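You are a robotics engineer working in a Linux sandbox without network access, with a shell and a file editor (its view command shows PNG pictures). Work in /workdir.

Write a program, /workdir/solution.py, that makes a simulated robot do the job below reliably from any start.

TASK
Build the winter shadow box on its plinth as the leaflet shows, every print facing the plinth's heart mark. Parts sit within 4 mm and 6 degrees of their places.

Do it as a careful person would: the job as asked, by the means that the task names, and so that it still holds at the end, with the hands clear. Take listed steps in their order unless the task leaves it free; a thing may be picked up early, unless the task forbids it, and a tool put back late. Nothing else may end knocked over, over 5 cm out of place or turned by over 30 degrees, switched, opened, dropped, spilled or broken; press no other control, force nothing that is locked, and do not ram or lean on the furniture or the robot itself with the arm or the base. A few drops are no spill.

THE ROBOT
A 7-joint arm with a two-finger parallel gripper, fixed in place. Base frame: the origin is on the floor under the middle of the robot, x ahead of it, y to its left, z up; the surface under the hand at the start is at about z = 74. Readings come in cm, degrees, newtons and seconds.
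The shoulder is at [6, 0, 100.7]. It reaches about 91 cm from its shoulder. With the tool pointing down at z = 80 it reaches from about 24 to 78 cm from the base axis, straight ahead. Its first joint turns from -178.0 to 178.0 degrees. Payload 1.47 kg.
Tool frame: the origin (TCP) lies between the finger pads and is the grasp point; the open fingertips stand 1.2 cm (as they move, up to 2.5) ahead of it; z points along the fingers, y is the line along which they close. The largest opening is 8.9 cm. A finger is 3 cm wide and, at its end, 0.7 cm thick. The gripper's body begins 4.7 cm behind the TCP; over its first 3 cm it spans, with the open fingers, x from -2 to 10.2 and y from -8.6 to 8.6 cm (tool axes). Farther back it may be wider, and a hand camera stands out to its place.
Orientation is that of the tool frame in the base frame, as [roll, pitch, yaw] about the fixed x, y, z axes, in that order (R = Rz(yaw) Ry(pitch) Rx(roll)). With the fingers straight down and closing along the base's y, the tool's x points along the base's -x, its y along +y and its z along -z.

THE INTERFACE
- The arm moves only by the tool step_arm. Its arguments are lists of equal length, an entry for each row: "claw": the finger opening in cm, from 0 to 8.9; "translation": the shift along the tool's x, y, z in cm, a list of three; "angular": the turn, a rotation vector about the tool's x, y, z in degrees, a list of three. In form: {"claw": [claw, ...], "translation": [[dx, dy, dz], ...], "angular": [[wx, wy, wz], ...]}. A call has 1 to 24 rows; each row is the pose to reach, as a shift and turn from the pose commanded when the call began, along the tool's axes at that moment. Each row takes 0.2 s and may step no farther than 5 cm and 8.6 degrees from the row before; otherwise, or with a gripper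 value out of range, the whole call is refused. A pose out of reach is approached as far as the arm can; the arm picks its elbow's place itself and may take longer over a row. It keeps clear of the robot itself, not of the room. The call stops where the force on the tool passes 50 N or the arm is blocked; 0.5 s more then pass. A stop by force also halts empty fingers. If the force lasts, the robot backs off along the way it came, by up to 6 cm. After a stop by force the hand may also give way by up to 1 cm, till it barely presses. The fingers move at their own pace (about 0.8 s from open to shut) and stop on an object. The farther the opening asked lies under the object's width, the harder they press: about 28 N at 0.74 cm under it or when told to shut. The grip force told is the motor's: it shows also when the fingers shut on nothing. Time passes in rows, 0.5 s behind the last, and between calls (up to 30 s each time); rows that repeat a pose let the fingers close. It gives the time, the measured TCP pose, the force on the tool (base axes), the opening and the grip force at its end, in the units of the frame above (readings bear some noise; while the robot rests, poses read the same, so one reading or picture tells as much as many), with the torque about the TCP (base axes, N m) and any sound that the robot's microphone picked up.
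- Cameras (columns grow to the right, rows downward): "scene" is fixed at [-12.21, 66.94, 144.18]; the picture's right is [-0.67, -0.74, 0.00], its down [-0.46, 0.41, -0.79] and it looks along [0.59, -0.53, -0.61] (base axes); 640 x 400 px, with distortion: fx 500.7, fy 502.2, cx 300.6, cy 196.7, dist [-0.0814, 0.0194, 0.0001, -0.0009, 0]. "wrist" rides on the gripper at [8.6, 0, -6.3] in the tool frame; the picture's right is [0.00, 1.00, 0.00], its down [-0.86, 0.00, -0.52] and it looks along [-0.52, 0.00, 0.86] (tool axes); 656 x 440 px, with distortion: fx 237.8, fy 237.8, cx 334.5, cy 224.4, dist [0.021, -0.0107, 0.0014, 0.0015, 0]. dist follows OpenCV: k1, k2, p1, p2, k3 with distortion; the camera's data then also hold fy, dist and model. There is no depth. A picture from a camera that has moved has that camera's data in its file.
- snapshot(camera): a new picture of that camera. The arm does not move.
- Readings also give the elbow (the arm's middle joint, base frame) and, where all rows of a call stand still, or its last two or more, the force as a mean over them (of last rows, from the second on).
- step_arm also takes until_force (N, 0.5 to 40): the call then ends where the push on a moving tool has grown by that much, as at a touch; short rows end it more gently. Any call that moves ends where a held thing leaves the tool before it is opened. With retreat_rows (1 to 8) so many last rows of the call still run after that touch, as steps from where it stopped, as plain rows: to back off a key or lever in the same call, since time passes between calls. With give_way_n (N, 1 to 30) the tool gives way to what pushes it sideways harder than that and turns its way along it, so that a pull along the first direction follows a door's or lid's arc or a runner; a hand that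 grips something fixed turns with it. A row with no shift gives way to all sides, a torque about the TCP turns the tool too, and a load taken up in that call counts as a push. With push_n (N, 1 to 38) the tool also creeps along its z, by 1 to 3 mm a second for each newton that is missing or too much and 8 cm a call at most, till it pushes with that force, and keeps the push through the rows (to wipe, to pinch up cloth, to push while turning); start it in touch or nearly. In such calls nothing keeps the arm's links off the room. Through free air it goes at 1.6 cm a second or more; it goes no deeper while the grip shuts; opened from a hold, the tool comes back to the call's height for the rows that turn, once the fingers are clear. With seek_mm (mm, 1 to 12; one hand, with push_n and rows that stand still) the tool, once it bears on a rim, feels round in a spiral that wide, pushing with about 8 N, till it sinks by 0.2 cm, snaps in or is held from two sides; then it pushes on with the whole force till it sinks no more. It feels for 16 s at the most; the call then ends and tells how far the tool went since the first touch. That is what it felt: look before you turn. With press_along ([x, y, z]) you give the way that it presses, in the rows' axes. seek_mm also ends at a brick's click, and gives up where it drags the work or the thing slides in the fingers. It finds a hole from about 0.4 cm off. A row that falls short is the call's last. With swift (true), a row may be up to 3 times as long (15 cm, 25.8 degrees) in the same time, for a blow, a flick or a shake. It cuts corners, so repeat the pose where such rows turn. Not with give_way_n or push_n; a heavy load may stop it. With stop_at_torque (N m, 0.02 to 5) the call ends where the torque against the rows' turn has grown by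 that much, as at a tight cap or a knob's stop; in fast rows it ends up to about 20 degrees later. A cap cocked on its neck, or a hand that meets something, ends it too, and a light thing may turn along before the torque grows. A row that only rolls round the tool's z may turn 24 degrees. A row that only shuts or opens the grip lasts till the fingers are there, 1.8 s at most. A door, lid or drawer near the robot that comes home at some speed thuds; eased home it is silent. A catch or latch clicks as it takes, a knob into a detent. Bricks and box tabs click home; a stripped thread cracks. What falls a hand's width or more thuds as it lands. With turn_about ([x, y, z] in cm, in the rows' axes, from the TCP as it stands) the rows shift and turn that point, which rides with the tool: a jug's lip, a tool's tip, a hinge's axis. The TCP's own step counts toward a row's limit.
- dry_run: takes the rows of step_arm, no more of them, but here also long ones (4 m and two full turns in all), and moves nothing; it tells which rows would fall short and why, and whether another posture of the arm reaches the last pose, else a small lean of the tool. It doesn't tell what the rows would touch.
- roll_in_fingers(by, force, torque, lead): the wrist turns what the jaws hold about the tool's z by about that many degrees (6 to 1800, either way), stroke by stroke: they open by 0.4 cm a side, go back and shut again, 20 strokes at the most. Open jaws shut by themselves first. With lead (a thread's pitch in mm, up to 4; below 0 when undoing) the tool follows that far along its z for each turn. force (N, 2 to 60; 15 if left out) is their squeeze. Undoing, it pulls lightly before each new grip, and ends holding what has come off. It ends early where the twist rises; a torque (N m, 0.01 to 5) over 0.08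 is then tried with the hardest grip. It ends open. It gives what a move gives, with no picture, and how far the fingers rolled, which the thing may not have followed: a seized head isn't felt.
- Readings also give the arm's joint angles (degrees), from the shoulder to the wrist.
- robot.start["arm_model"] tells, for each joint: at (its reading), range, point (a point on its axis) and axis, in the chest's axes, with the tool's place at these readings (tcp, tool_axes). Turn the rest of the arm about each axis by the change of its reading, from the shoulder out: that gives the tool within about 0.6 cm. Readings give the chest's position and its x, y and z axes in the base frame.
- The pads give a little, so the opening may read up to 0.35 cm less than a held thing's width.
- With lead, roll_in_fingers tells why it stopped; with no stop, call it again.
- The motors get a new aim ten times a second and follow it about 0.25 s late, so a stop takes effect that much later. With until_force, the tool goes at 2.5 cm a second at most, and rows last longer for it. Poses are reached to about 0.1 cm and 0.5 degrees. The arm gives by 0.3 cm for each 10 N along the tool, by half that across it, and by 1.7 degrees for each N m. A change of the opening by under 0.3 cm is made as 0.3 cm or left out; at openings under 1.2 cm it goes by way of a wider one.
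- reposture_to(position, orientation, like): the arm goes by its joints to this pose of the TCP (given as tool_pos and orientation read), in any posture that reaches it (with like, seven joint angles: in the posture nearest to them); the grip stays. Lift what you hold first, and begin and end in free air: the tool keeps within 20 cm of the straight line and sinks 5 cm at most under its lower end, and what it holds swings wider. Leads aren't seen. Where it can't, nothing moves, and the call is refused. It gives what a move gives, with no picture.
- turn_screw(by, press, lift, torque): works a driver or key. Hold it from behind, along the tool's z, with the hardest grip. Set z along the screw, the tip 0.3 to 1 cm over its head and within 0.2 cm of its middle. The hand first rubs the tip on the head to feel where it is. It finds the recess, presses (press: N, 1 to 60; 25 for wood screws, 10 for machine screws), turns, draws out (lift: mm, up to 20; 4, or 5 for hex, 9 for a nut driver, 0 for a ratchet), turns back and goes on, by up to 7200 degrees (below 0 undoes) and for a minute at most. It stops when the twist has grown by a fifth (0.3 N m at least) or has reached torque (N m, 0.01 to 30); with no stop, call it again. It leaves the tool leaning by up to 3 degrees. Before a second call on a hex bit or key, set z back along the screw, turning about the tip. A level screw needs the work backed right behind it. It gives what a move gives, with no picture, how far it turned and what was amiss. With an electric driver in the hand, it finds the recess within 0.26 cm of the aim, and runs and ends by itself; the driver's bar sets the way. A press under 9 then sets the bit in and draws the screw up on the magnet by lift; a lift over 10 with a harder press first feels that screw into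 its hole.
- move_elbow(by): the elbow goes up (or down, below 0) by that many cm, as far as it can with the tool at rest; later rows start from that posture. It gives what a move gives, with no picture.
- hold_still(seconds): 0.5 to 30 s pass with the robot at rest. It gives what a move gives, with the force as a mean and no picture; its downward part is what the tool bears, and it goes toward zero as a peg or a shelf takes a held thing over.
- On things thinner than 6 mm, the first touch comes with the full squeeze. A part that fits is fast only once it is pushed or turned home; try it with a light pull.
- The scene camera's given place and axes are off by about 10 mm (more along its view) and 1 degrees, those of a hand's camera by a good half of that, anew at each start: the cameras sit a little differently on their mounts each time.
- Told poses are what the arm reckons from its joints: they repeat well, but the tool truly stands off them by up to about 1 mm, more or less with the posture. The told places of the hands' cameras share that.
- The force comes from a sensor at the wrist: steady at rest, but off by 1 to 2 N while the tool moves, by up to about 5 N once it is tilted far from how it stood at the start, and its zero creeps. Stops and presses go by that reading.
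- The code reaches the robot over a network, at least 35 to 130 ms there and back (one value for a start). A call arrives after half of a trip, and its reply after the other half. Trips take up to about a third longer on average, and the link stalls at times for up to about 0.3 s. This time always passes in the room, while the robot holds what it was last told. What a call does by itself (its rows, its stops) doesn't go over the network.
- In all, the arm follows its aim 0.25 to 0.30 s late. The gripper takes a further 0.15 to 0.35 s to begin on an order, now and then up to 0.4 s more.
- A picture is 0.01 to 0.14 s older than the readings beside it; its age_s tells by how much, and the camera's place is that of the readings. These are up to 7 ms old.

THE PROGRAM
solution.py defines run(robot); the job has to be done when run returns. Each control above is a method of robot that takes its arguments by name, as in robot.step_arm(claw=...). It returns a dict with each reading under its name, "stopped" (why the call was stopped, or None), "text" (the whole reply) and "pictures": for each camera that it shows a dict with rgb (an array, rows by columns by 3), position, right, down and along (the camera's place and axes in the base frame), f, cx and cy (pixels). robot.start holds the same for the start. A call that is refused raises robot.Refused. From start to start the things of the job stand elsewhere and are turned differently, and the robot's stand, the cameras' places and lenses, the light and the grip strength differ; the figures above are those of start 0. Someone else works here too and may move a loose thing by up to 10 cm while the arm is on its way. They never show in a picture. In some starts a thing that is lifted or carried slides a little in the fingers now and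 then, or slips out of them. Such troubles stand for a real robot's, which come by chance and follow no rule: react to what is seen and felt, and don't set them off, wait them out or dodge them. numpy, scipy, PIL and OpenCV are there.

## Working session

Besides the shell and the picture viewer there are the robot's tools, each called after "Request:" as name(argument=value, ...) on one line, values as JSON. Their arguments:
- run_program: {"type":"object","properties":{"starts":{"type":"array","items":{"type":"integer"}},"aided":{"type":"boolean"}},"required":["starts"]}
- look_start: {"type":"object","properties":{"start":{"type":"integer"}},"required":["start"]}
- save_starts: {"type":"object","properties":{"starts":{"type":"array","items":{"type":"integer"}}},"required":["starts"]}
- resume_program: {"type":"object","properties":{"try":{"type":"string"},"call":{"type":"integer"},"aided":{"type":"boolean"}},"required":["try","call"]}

Start 0 reads:
time: 0.0
tool_pos: [42.38, 32.54, 104.39]
orientation: [180.0, 0.0, 180.0]
contact_force: [0.0, 0.0, 0.0]
wrist_torque: [0.0, 0.0, 0.0]
gripper_width: 8.88
finger_force: 0.0
joint angles: [39.9, 1.6, 1.9, 102.3, 0.0, 76.0, -138.1]
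elbow: [10.5, 4.0, 129.8]
chest position: [0.01, -0.02, 100.7]
chest axes: [[1.0, 0.0, 0.0], [0.0, 1.0, 0.0], [0.0, 0.0, 1.0]]
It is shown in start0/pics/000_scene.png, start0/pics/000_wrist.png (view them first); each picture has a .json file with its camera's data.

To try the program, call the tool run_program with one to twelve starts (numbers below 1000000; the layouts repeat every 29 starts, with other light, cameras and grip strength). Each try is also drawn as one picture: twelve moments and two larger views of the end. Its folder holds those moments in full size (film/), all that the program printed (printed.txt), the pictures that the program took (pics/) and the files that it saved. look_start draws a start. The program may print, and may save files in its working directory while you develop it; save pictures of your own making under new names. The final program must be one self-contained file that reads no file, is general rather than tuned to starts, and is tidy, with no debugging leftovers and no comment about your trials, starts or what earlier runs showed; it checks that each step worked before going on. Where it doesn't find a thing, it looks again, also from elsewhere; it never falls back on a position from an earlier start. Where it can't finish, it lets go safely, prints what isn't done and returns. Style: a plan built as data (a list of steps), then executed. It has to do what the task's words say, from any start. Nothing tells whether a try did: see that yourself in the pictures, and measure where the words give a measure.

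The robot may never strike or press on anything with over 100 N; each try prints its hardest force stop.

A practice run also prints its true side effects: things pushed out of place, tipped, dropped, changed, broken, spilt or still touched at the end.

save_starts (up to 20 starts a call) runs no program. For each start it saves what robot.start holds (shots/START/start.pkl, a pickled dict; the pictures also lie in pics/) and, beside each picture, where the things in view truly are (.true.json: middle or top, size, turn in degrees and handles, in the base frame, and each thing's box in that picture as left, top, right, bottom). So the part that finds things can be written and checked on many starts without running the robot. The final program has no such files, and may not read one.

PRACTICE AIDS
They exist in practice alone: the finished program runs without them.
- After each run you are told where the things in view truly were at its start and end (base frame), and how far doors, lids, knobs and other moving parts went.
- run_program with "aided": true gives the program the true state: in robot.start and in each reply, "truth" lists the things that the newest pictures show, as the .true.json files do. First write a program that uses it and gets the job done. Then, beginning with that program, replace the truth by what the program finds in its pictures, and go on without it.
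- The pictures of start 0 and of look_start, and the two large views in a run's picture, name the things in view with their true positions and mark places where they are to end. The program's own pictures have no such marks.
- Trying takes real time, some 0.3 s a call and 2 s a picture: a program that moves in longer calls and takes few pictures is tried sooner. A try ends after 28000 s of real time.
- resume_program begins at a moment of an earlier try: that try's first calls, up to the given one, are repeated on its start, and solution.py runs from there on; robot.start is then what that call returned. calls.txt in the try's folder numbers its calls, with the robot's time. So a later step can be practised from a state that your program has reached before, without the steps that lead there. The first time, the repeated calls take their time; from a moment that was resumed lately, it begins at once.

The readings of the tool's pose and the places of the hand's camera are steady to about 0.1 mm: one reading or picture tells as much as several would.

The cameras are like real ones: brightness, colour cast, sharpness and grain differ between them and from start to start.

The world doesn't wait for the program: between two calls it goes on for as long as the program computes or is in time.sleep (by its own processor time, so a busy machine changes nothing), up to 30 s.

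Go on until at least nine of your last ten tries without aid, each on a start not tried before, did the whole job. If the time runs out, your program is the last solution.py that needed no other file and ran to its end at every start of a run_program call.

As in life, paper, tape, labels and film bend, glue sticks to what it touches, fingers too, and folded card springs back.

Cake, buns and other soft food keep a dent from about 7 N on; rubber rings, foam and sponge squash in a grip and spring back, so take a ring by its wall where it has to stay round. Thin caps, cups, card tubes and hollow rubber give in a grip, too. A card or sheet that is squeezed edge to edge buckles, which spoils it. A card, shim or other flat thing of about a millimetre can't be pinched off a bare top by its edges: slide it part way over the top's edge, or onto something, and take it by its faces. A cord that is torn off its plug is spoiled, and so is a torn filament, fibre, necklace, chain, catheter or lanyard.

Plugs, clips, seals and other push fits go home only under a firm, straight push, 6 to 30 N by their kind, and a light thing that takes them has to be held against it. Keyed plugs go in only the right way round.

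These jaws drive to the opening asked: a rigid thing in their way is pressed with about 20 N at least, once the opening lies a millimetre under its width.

```bash
cd /workdir; ls -laR . | head -50; cat start0/pics/*.json
```

```text
.:
total 16
drwxr-xr-x  4 agent agent 4096 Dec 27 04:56 .
drwxr-xr-x 22 root  root  4096 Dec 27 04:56 ..
drwxr-xr-x  2 agent agent 4096 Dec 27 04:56 pics
drwxr-xr-x  3 agent agent 4096 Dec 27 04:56 start0

./pics:
total 8
drwxr-xr-x 2 agent agent 4096 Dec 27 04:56 .
drwxr-xr-x 4 agent agent 4096 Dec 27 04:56 ..

./start0:
total 12
drwxr-xr-x 3 agent agent 4096 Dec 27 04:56 .
drwxr-xr-x 4 agent agent 4096 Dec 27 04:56 ..
drwxr-xr-x 2 agent agent 4096 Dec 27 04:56 pics

./start0/pics:
total 788
drwxr-xr-x 2 agent agent   4096 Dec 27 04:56 .
drwxr-xr-x 3 agent agent   4096 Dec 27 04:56 ..
-rw-r--r-- 1 agent agent    276 Jan  1  1970 000_scene.json
-rw-r--r-- 1 agent agent 383411 Jan  1  1970 000_scene.png
-rw-r--r-- 1 agent agent    269 Jan  1  1970 000_wrist.json
-rw-r--r-- 1 agent agent 403096 Jan  1  1970 000_wrist.png
{"position": [-12.21, 66.94, 144.18], "right": [-0.6681, -0.744, 0.0], "down": [-0.4551, 0.4087, -0.7911], "along": [0.5886, -0.5286, -0.6117], "f": 500.7, "cx": 300.6, "cy": 196.7, "fy": 502.2, "dist": [-0.0814, 0.0194, 0.0001, -0.0009, 0], "model": "radial", "age_s": 0.067}{"position": [33.73, 32.55, 110.7], "right": [0.0013, 1.0, 0.0005], "down": [0.8563, -0.0014, 0.5166], "along": [0.5166, -0.0003, -0.8563], "f": 237.8, "cx": 334.5, "cy": 224.4, "fy": 237.8, "dist": [0.021, -0.0107, 0.0014, 0.0015, 0], "model": "radial", "age_s": 0.04}
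```

View /workdir/start0/pics/000_scene.png

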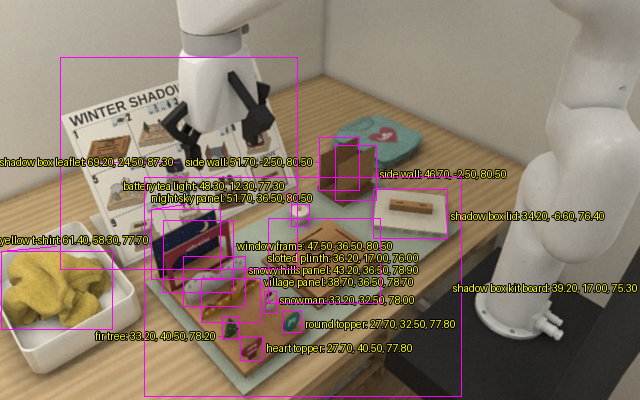

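View /workdir/start0/pics/000_wrist.png

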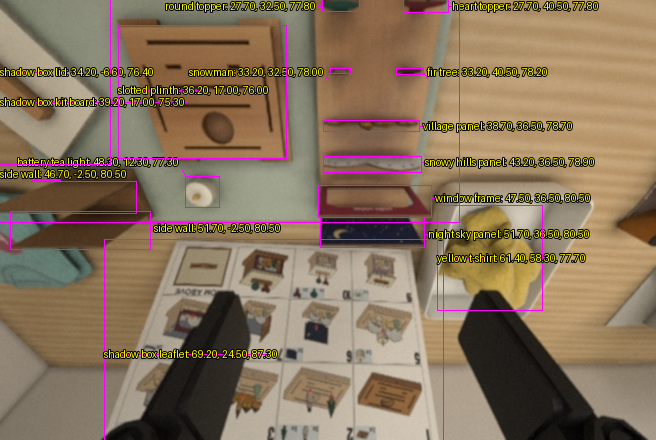

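Request:
save_starts(starts=[0,1,2,3,4,5,6,7,8,9,10,11,12,13,14,15,16,17,18,19])

```text
shots/0: start.pkl, pics/000_scene.true.json, pics/000_wrist.true.json
shots/1: start.pkl, pics/000_scene.true.json, pics/000_wrist.true.json
shots/2: start.pkl, pics/000_scene.true.json, pics/000_wrist.true.json
shots/3: start.pkl, pics/000_scene.true.json, pics/000_wrist.true.json
shots/4: start.pkl, pics/000_scene.true.json, pics/000_wrist.true.json
shots/5: start.pkl, pics/000_scene.true.json, pics/000_wrist.true.json
shots/6: start.pkl, pics/000_scene.true.json, pics/000_wrist.true.json
shots/7: start.pkl, pics/000_scene.true.json, pics/000_wrist.true.json
shots/8: start.pkl, pics/000_scene.true.json, pics/000_wrist.true.json
shots/9: start.pkl, pics/000_scene.true.json, pics/000_wrist.true.json
shots/10: start.pkl, pics/000_scene.true.json, pics/000_wrist.true.json
shots/11: start.pkl, pics/000_scene.true.json, pics/000_wrist.true.json
shots/12: start.pkl, pics/000_scene.true.json, pics/000_wrist.true.json
shots/13: start.pkl, pics/000_scene.true.json, pics/000_wrist.true.json
shots/14: start.pkl, pics/000_scene.true.json, pics/000_wrist.true.json
shots/15: start.pkl, pics/000_scene.true.json, pics/000_wrist.true.json
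shots/16: start.pkl, pics/000_scene.true.json, pics/000_wrist.true.json
shots/17: start.pkl, pics/000_scene.true.json, pics/000_wrist.true.json
shots/18: start.pkl, pics/000_scene.true.json, pics/000_wrist.true.json
shots/19: start.pkl, pics/000_scene.true.json, pics/000_wrist.true.json
```

```bash
cd /workdir; ls -R shots | head -30; cat shots/0/pics/*.true.json; nproc; free -g; python3 -V; pip list 2>/dev/null
```

```text
shots:
0
1
10
11
12
13
14
15
16
17
18
19
2
3
4
5
6
7
8
9

shots/0:
pics
start.pkl

shots/0/pics:
000_scene.json
000_scene.png
000_scene.true.json
{"time_s": 0.0, "things": [{"name": "night sky panel", "centre": [51.7, 36.5, 80.5], "size": [13.0, 0.3, 10.3], "yaw": -90.0, "tilt": 0, "foot_top_z": [75.3, 85.6], "box": [151, 209, 220, 279]}, {"name": "snowy hills panel", "centre": [43.2, 36.5, 78.9], "size": [12.0, 0.3, 7.1], "yaw": -90.0, "tilt": 0, "foot_top_z": [75.3, 82.5], "box": [183, 256, 245, 306]}, {"name": "village panel", "centre": [38.7, 36.5, 78.7], "size": [12.0, 0.3, 6.7], "yaw": -90.0, "tilt": 0, "foot_top_z": [75.3, 82.0], "box": [201, 278, 260, 322]}, {"name": "fir tree", "centre": [33.2, 40.5, 78.2], "size": [3.0, 0.3, 5.7], "yaw": -90.0, "tilt": 0, "foot_top_z": [75.3, 81.0], "box": [222, 317, 239, 339]}, {"name": "snowman", "centre": [33.2, 32.5, 78.0], "size": [2.2, 0.3, 5.4], "yaw": -90.0, "tilt": 0, "foot_top_z": [75.3, 80.7], "box": [264, 291, 276, 313]}, {"name": "side wall", "centre": [46.7, -2.5, 80.5], "size": [11.5, 0.3, 10.3], "yaw": -90.0, "tilt": 0, "foot_top_z": [75.3, 85.6], "box": [335, 145, 376, 200]}, {"name": "side wall", "centre": [51.7, -2.5, 80.5], "size": [11.5, 0.3, 10.3], "yaw": -90.0, "tilt": 0, "foot_top_z": [75.3, 85.6], "box": [319, 137, 359, 190]}, {"name": "window frame", "centre": [47.5, 36.5, 80.5],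 "size": [13.0, 0.3, 10.3], "yaw": -90.0, "tilt": 0, "foot_top_z": [75.3, 85.6], "box": [163, 220, 233, 292]}, {"name": "heart topper", "centre": [27.7, 40.5, 77.8], "size": [4.0, 0.3, 4.9], "yaw": -90.0, "tilt": 0, "foot_top_z": [75.3, 80.2], "box": [240, 336, 262, 360]}, {"name": "round topper", "centre": [27.7, 32.5, 77.8], "size": [3.6, 0.3, 5.0], "yaw": -90.0, "tilt": 0, "foot_top_z": [75.3, 80.3], "box": [282, 311, 301, 332]}, {"name": "battery tea light", "centre": [48.3, 12.3, 77.3], "size": [3.7, 3.7, 4.5], "yaw": 78.0, "tilt": 0, "foot_top_z": [75.0, 79.5], "box": [291, 204, 309, 226]}, {"name": "shadow box lid", "centre": [34.2, -6.6, 76.4], "size": [14.9, 12.6, 2.8], "yaw": 38.0, "tilt": 0, "foot_top_z": [75.0, 77.8], "box": [373, 189, 447, 238]}, {"name": "shadow box kit board", "centre": [39.2, 17.0, 75.3], "size": [56.0, 30.0, 2.7], "yaw": -90.0, "tilt": 0, "foot_top_z": [74.0, 76.6], "box": [144, 177, 461, 396]}, {"name": "slotted plinth", "centre": [36.2, 17.0, 76.0], "size": [16.0, 14.0, 2.0], "yaw": -90.0, "tilt": 0, "foot_top_z": [75.0, 77.0], "box": [268, 218, 380, 303]}, {"name": "shadow box leaflet", "centre": [69.2, 24.5, 87.3], "size": [42.0, 19.3, 26.5], "yaw": -93.0, "tilt": 0, "foot_top_z": [74.0, 100.5], "box": [60, 57, 297, 269]}, {"name": "yellow t-shirt", "centre": [61.4, 58.3, 77.7], "corners": [[51.6, 58.0, 74.8], [64.0, 49.0, 74.7], [68.8, 61.0, 81.0], [62.6, 67.1, 75.4]], "top_z": 84.4, "own_corners": [[62.8, 53.4, 74.5], [56.8, 55.2, 74.6], [52.7, 58.1, 74.5], [62.7, 61.8, 74.6]], "lies_open": 0.18, "neck": [56.8, 56.5, 79.1], "box": [1, 251, 112, 329]}]}{"time_s": 0.0, "things": [{"name": "night sky panel", "centre": [51.7, 36.5, 80.5], "size": [13.0, 0.3, 10.3], "yaw": -90.0, "tilt": 0, "foot_top_z": [75.3, 85.6], "box": [320, 217,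 424, 247]}, {"name": "snowy hills panel", "centre": [43.2, 36.5, 78.9], "size": [12.0, 0.3, 7.1], "yaw": -90.0, "tilt": 0, "foot_top_z": [75.3, 82.5], "box": [323, 156, 421, 172]}, {"name": "village panel", "centre": [38.7, 36.5, 78.7], "size": [12.0, 0.3, 6.7], "yaw": -90.0, "tilt": 0, "foot_top_z": [75.3, 82.0], "box": [323, 120, 419, 131]}, {"name": "fir tree", "centre": [33.2, 40.5, 78.2], "size": [3.0, 0.3, 5.7], "yaw": -90.0, "tilt": 0, "foot_top_z": [75.3, 81.0], "box": [396, 68, 423, 74]}, {"name": "snowman", "centre": [33.2, 32.5, 78.0], "size": [2.2, 0.3, 5.4], "yaw": -90.0, "tilt": 0, "foot_top_z": [75.3, 80.7], "box": [330, 68, 350, 73]}, {"name": "side wall", "centre": [46.7, -2.5, 80.5], "size": [11.5, 0.3, 10.3], "yaw": -90.0, "tilt": 0, "foot_top_z": [75.3, 85.6], "box": [-16, 181, 136, 213]}, {"name": "side wall", "centre": [51.7, -2.5, 80.5], "size": [11.5, 0.3, 10.3], "yaw": -90.0, "tilt": 0, "foot_top_z": [75.3, 85.6], "box": [10, 211, 150, 249]}, {"name": "window frame", "centre": [47.5, 36.5, 80.5], "size": [13.0, 0.3, 10.3], "yaw": -90.0, "tilt": 0, "foot_top_z": [75.3, 85.6], "box": [318, 185, 431, 217]}, {"name": "heart topper", "centre": [27.7, 40.5, 77.8], "size": [4.0, 0.3, 4.9], "yaw": -90.0, "tilt": 0, "foot_top_z": [75.3, 80.2], "box": [403, -4, 448, 12]}, {"name": "round topper", "centre": [27.7, 32.5, 77.8], "size": [3.6, 0.3, 5.0], "yaw": -90.0, "tilt": 0, "foot_top_z": [75.3, 80.3], "box": [322, -4, 359, 11]}, {"name": "battery tea light", "centre": [48.3, 12.3, 77.3], "size": [3.7, 3.7, 4.5], "yaw": 78.0, "tilt": 0, "foot_top_z": [75.0, 79.5], "box": [185, 176, 219, 207]}, {"name": "shadow box lid", "centre": [34.2, -6.6, 76.4], "size": [14.9, 12.6, 2.8], "yaw": 38.0, "tilt": 0, "foot_top_z": [75.0, 77.8], "box": [-16, -14, 110, 164]},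 {"name": "shadow box kit board", "centre": [39.2, 17.0, 75.3], "size": [56.0, 30.0, 2.7], "yaw": -90.0, "tilt": 0, "foot_top_z": [74.0, 76.6], "box": [-17, -18, 459, 222]}, {"name": "slotted plinth", "centre": [36.2, 17.0, 76.0], "size": [16.0, 14.0, 2.0], "yaw": -90.0, "tilt": 0, "foot_top_z": [75.0, 77.0], "box": [118, 25, 286, 158]}, {"name": "shadow box leaflet", "centre": [69.2, 24.5, 87.3], "size": [42.0, 19.3, 26.5], "yaw": -93.0, "tilt": 0, "foot_top_z": [74.0, 100.5], "box": [104, 239, 443, 469]}, {"name": "yellow t-shirt", "centre": [61.4, 58.3, 77.7], "corners": [[51.6, 58.0, 74.8], [64.0, 49.0, 74.7], [68.8, 61.0, 81.0], [62.6, 67.1, 75.4]], "top_z": 84.4, "own_corners": [[62.8, 53.4, 74.5], [56.8, 55.2, 74.6], [52.7, 58.1, 74.5], [62.7, 61.8, 74.6]], "lies_open": 0.18, "neck": [56.8, 56.5, 79.1], "box": [437, 205, 542, 310]}]}2
               total        used        free      shared  buff/cache   available
Mem:               3           0           3           0           0           3
Swap:              0           0           0
Python 3.13.15
```

```bash
cd /workdir; cat > mont.py <<'E'
import sys,cv2,numpy as np
def mont(files,out,cols=3,scale=1.0):
    ims=[cv2.imread(f) for f in files]
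    h=max(i.shape[0] for i in ims);w=max(i.shape[1] for i in ims)
    rows=(len(ims)+cols-1)//cols
    M=np.zeros((rows*h,cols*w,3),np.uint8)
    for k,i in enumerate(ims):
        M[k//cols*h:k//cols*h+i.shape[0],k%cols*w:k%cols*w+i.shape[1]]=i
    if scale!=1: M=cv2.resize(M,None,fx=scale,fy=scale,interpolation=cv2.INTER_AREA if scale<1 else cv2.INTER_CUBIC)
    cv2.imwrite(out,M)
if __name__=='__main__':
    mont(sys.argv[4:],sys.argv[1],int(sys.argv[2]),float(sys.argv[3]))
E
mkdir -p v; python3 mont.py v/a.png 3 1 shots/{0,1,2,3,4,5,6,7,8}/pics/000_scene.png;  python3 mont.py v/b.png 3 1 shots/{0,1,2,3,4,5,6,7,8}/pics/000_wrist.png
python3 - <<'E'
import pickle,json
s=pickle.load(open('shots/0/start.pkl','rb'))
for k,v in s.items():
    if k=='pictures':
        for c in v: print(c,{a:(b if a!='rgb' else b.shape) for a,b in v[c].items()})
    else: print(k,v)
import scipy,cv2,numpy; print(scipy.__version__,cv2.__version__,numpy.__version__)
E
```

```text
stopped None
text time: 0.0
tool_pos: [42.38, 32.54, 104.39]
orientation: [180.0, 0.0, 180.0]
contact_force: [0.0, 0.0, 0.0]
wrist_torque: [0.0, 0.0, 0.0]
gripper_width: 8.88
finger_force: 0.0
joint angles: [39.9, 1.6, 1.9, 102.3, 0.0, 76.0, -138.1]
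elbow: [10.5, 4.0, 129.8]
chest position: [0.01, -0.02, 100.7]
chest axes: [[1.0, 0.0, 0.0], [0.0, 1.0, 0.0], [0.0, 0.0, 1.0]]
time 0.0
tool_pos [42.38, 32.54, 104.39]
orientation [180.0, 0.0, 180.0]
contact_force [0.0, 0.0, 0.0]
wrist_torque [0.0, 0.0, 0.0]
gripper_width 8.88
finger_force 0.0
joint angles [39.9, 1.6, 1.9, 102.3, 0.0, 76.0, -138.1]
elbow [10.5, 4.0, 129.8]
chest position [0.01, -0.02, 100.7]
chest axes [[1.0, 0.0, 0.0], [0.0, 1.0, 0.0], [0.0, 0.0, 1.0]]
scene {'position': array([-12.21,  66.94, 144.18]), 'right': array([-0.6681, -0.744 ,  0.    ]), 'down': array([-0.4551,  0.4087, -0.7911]), 'along': array([ 0.5886, -0.5286, -0.6117]), 'f': 500.7, 'cx': 300.6, 'cy': 196.7, 'fy': 502.2, 'dist': array([-0.0814,  0.0194,  0.0001, -0.0009,  0.    ]), 'model': 'radial', 'age_s': 0.067, 'rgb': (400, 640, 3)}
wrist {'position': array([ 33.73,  32.55, 110.7 ]), 'right': array([1.3e-03, 1.0e+00, 5.0e-04]), 'down': array([ 0.8563, -0.0014,  0.5166]), 'along': array([ 5.166e-01, -3.000e-04, -8.563e-01]), 'f': 237.8, 'cx': 334.5, 'cy': 224.4, 'fy': 237.8, 'dist': array([ 0.021 , -0.0107,  0.0014,  0.0015,  0.    ]), 'model': 'radial', 'age_s': 0.04, 'rgb': (440, 656, 3)}
arm_model {'at': [39.95, 1.63, 1.92, 102.35, -0.04, 76.02, -138.1], 'range': [[-175.0, 175.0], [-116.0, 118.0], [-175.0, 175.0], [-3.0, 181.0], [-175.0, 175.0], [-95.0, 178.0], [-175.0, 175.0]], 'point': [[6.0, 0.0, 0.0], [6.0, 0.0, 0.0], [6.64, 0.54, 29.29], [10.55, 4.04, 29.14], [36.7, 27.47, 28.38], [36.7, 27.47, 28.38], [42.35, 32.54, 18.68]], 'axis': [[0.0, 0.0, 1.0], [-0.6421, 0.7666, 0.0], [0.0218, 0.0183, 0.9996], [-0.6673, 0.7448, 0.001], [0.7226, 0.6477, -0.2416], [-0.6674, 0.7447, 0.0003], [-0.0003, 0.0002, -1.0]], 'slides': [False, False, False, False, False, False, False], 'tcp': [42.35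, 32.54, 3.7], 'tool_axes': [[-1.0, 0.0005, 0.0003], [0.0005, 1.0, 0.0002], [-0.0003, 0.0002, -1.0]]}
1.16.1 4.12.0 2.3.5
```

View /workdir/v/a.png

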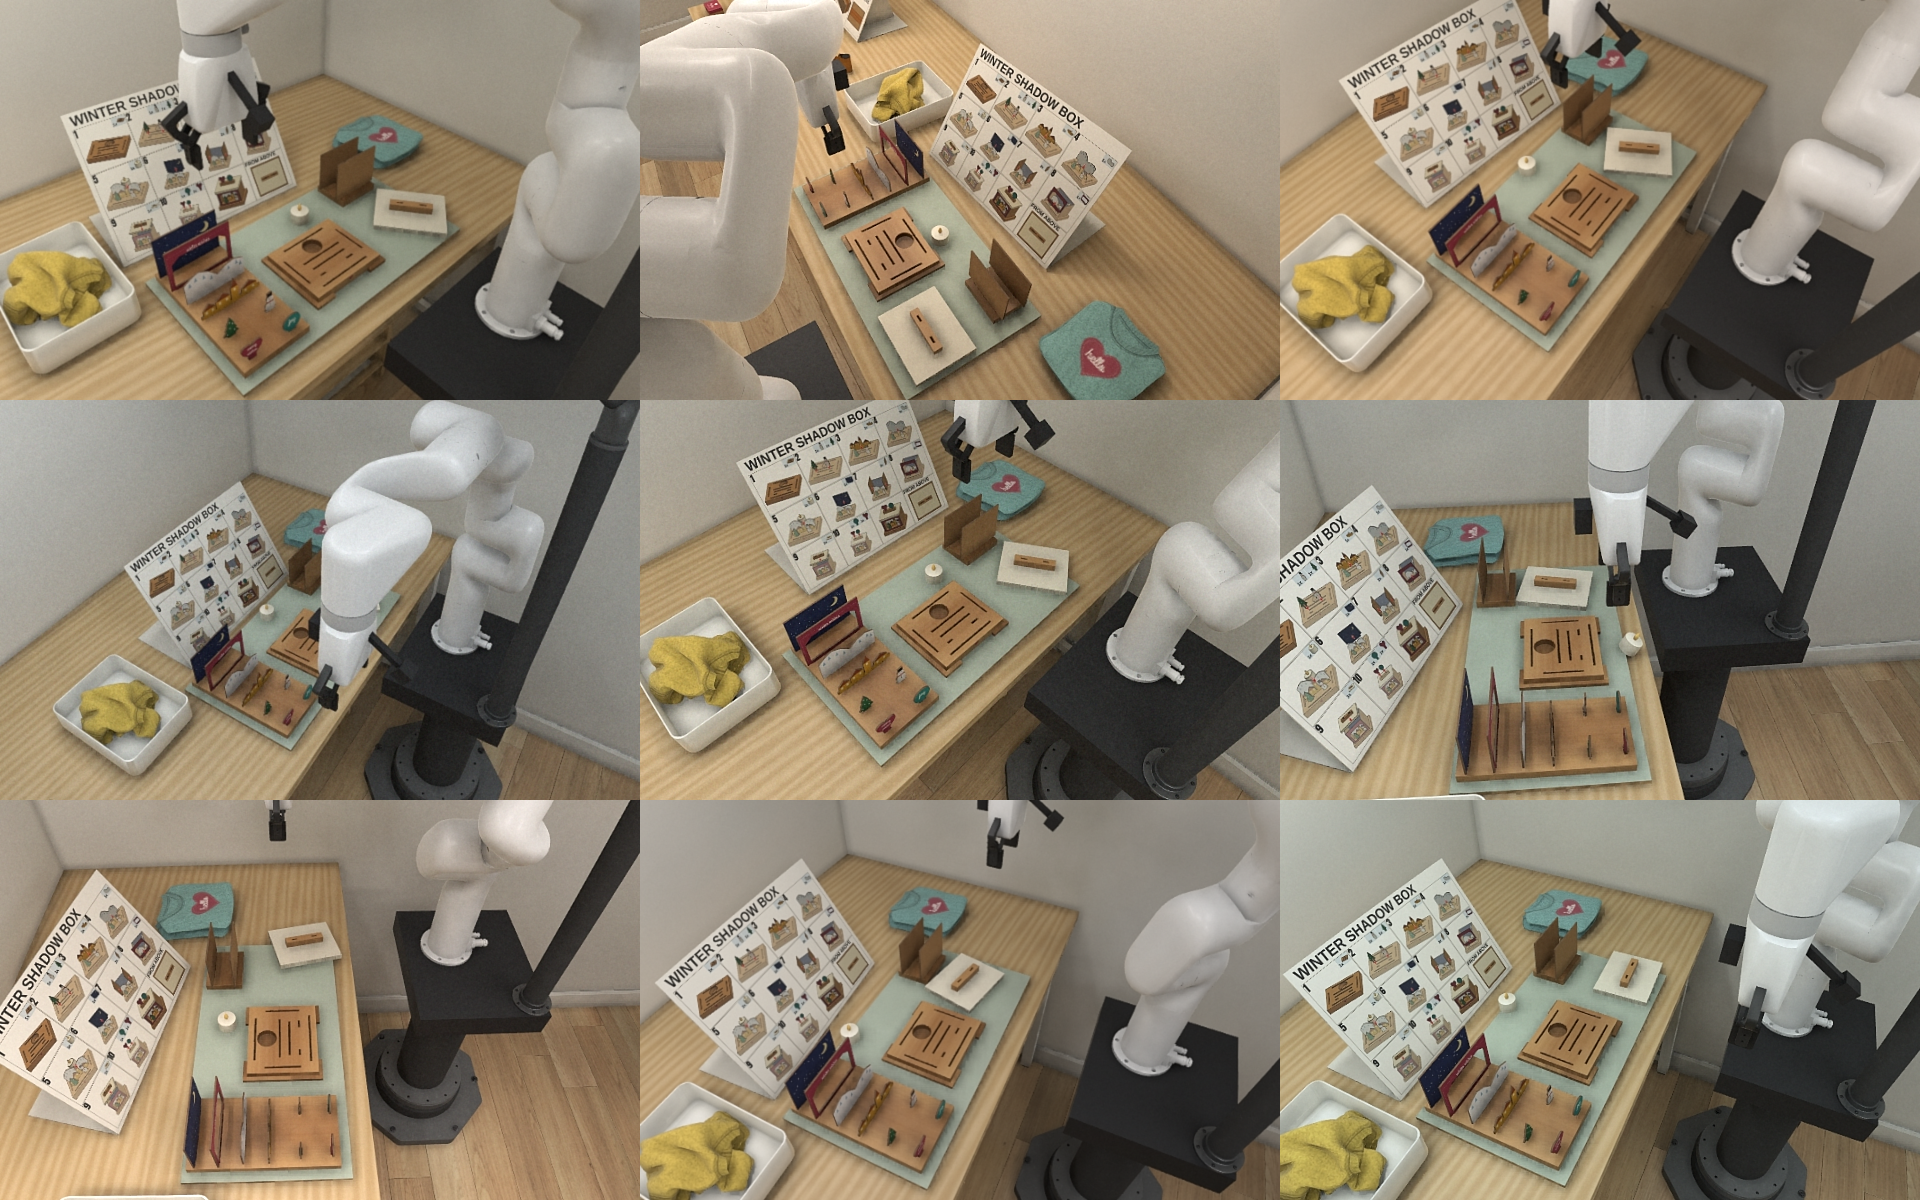

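View /workdir/v/b.png

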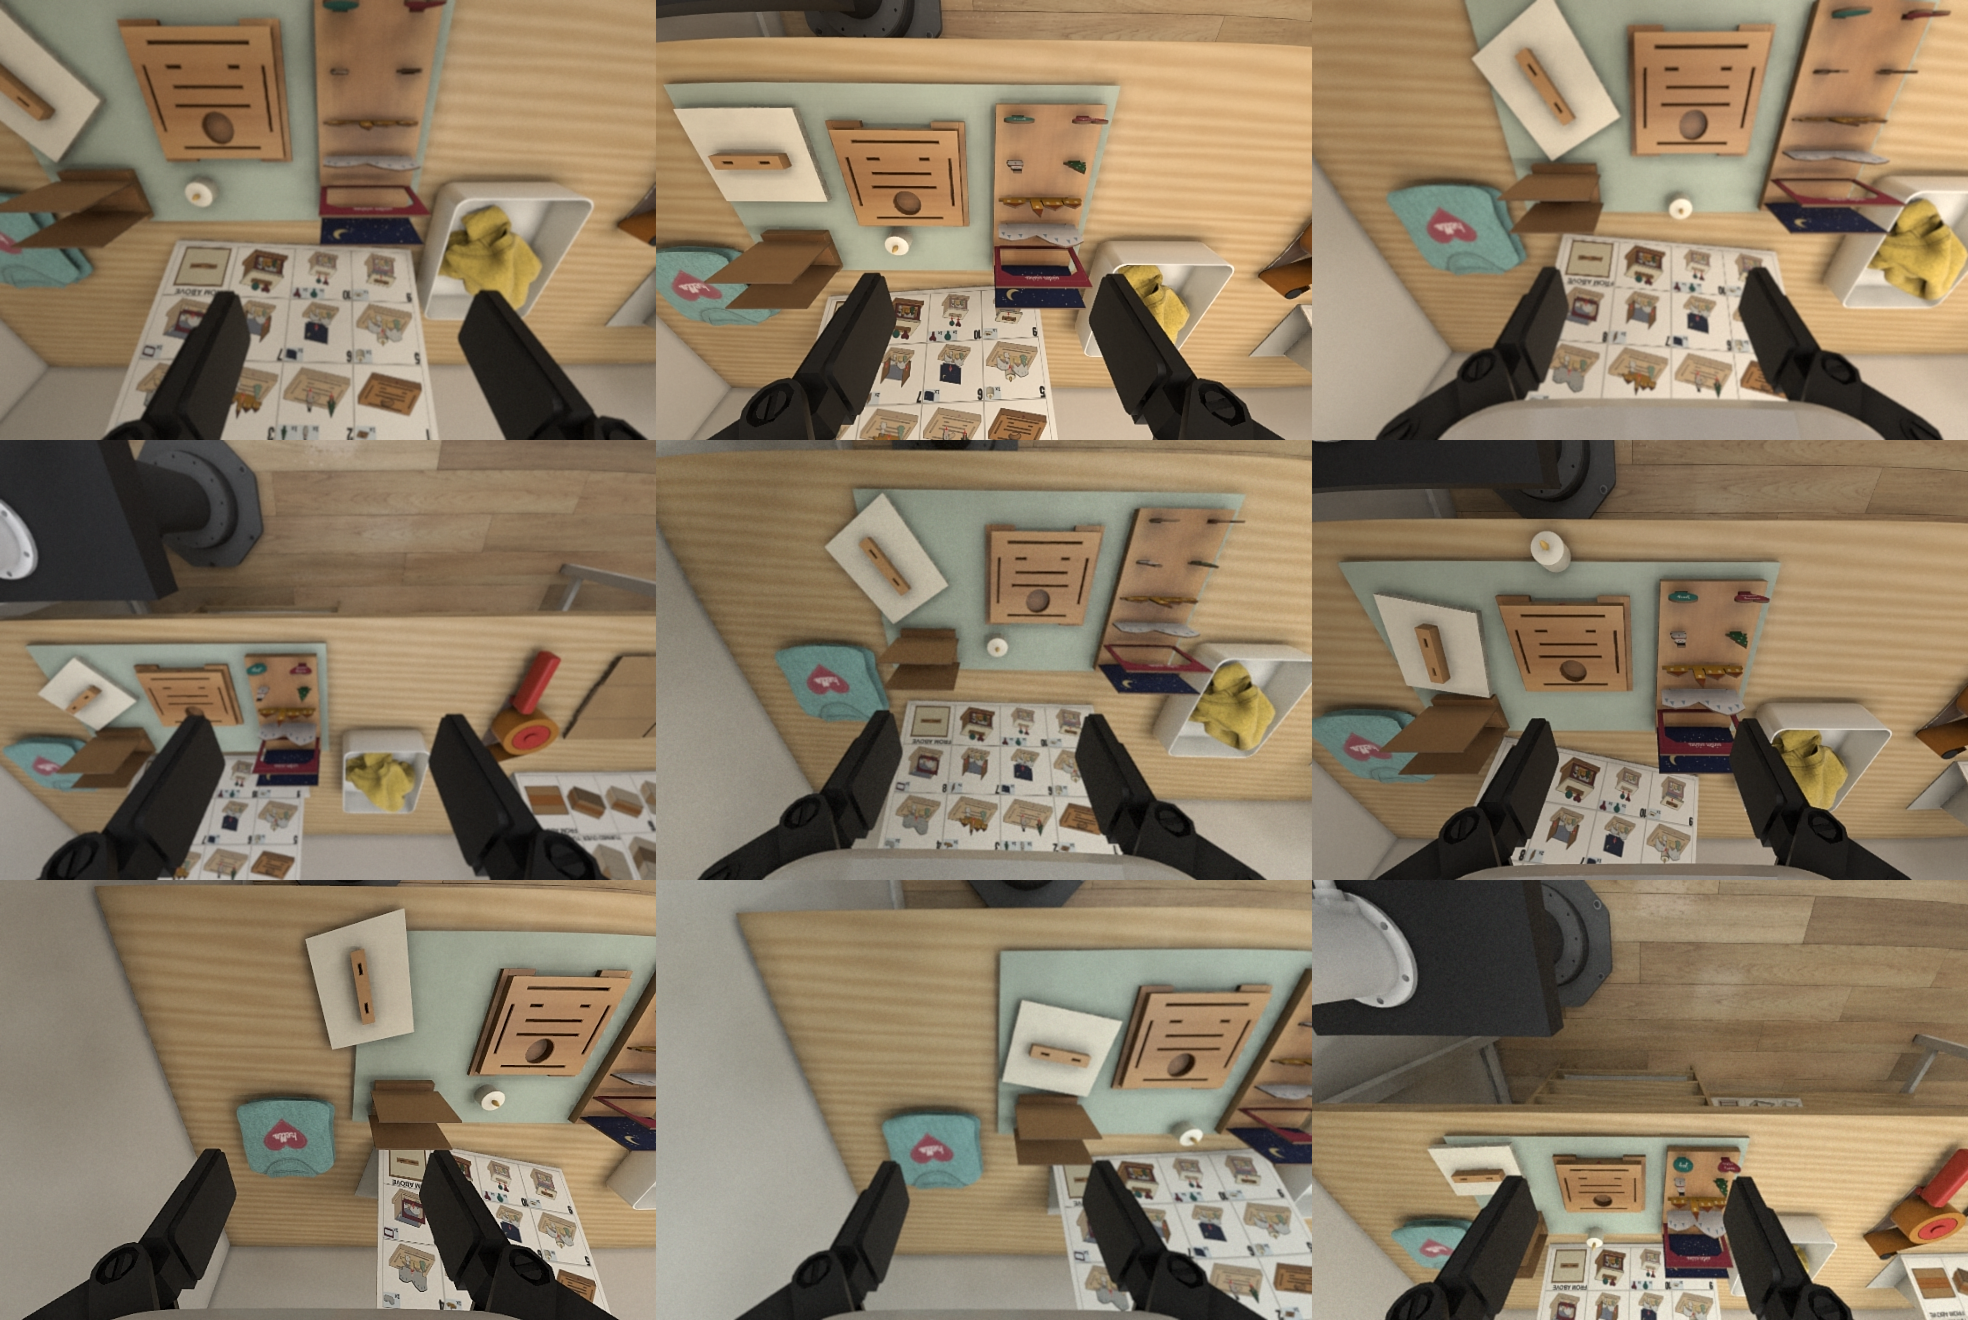

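Request:
save_starts(starts=[20,21,22,23,24,25,26,27,28,29,30,31,32,33,34,35,36,37,38,39])

```text
shots/20: start.pkl, pics/000_scene.true.json, pics/000_wrist.true.json
shots/21: start.pkl, pics/000_scene.true.json, pics/000_wrist.true.json
shots/22: start.pkl, pics/000_scene.true.json, pics/000_wrist.true.json
shots/23: start.pkl, pics/000_scene.true.json, pics/000_wrist.true.json
shots/24: start.pkl, pics/000_scene.true.json, pics/000_wrist.true.json
shots/25: start.pkl, pics/000_scene.true.json, pics/000_wrist.true.json
shots/26: start.pkl, pics/000_scene.true.json, pics/000_wrist.true.json
shots/27: start.pkl, pics/000_scene.true.json, pics/000_wrist.true.json
shots/28: start.pkl, pics/000_scene.true.json, pics/000_wrist.true.json
shots/29: start.pkl, pics/000_scene.true.json, pics/000_wrist.true.json
shots/30: start.pkl, pics/000_scene.true.json, pics/000_wrist.true.json
shots/31: start.pkl, pics/000_scene.true.json, pics/000_wrist.true.json
shots/32: start.pkl, pics/000_scene.true.json, pics/000_wrist.true.json
shots/33: start.pkl, pics/000_scene.true.json, pics/000_wrist.true.json
shots/34: start.pkl, pics/000_scene.true.json, pics/000_wrist.true.json
shots/35: start.pkl, pics/000_scene.true.json, pics/000_wrist.true.json
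shots/36: start.pkl, pics/000_scene.true.json, pics/000_wrist.true.json
shots/37: start.pkl, pics/000_scene.true.json, pics/000_wrist.true.json
shots/38: start.pkl, pics/000_scene.true.json, pics/000_wrist.true.json
shots/39: start.pkl, pics/000_scene.true.json, pics/000_wrist.true.json
```

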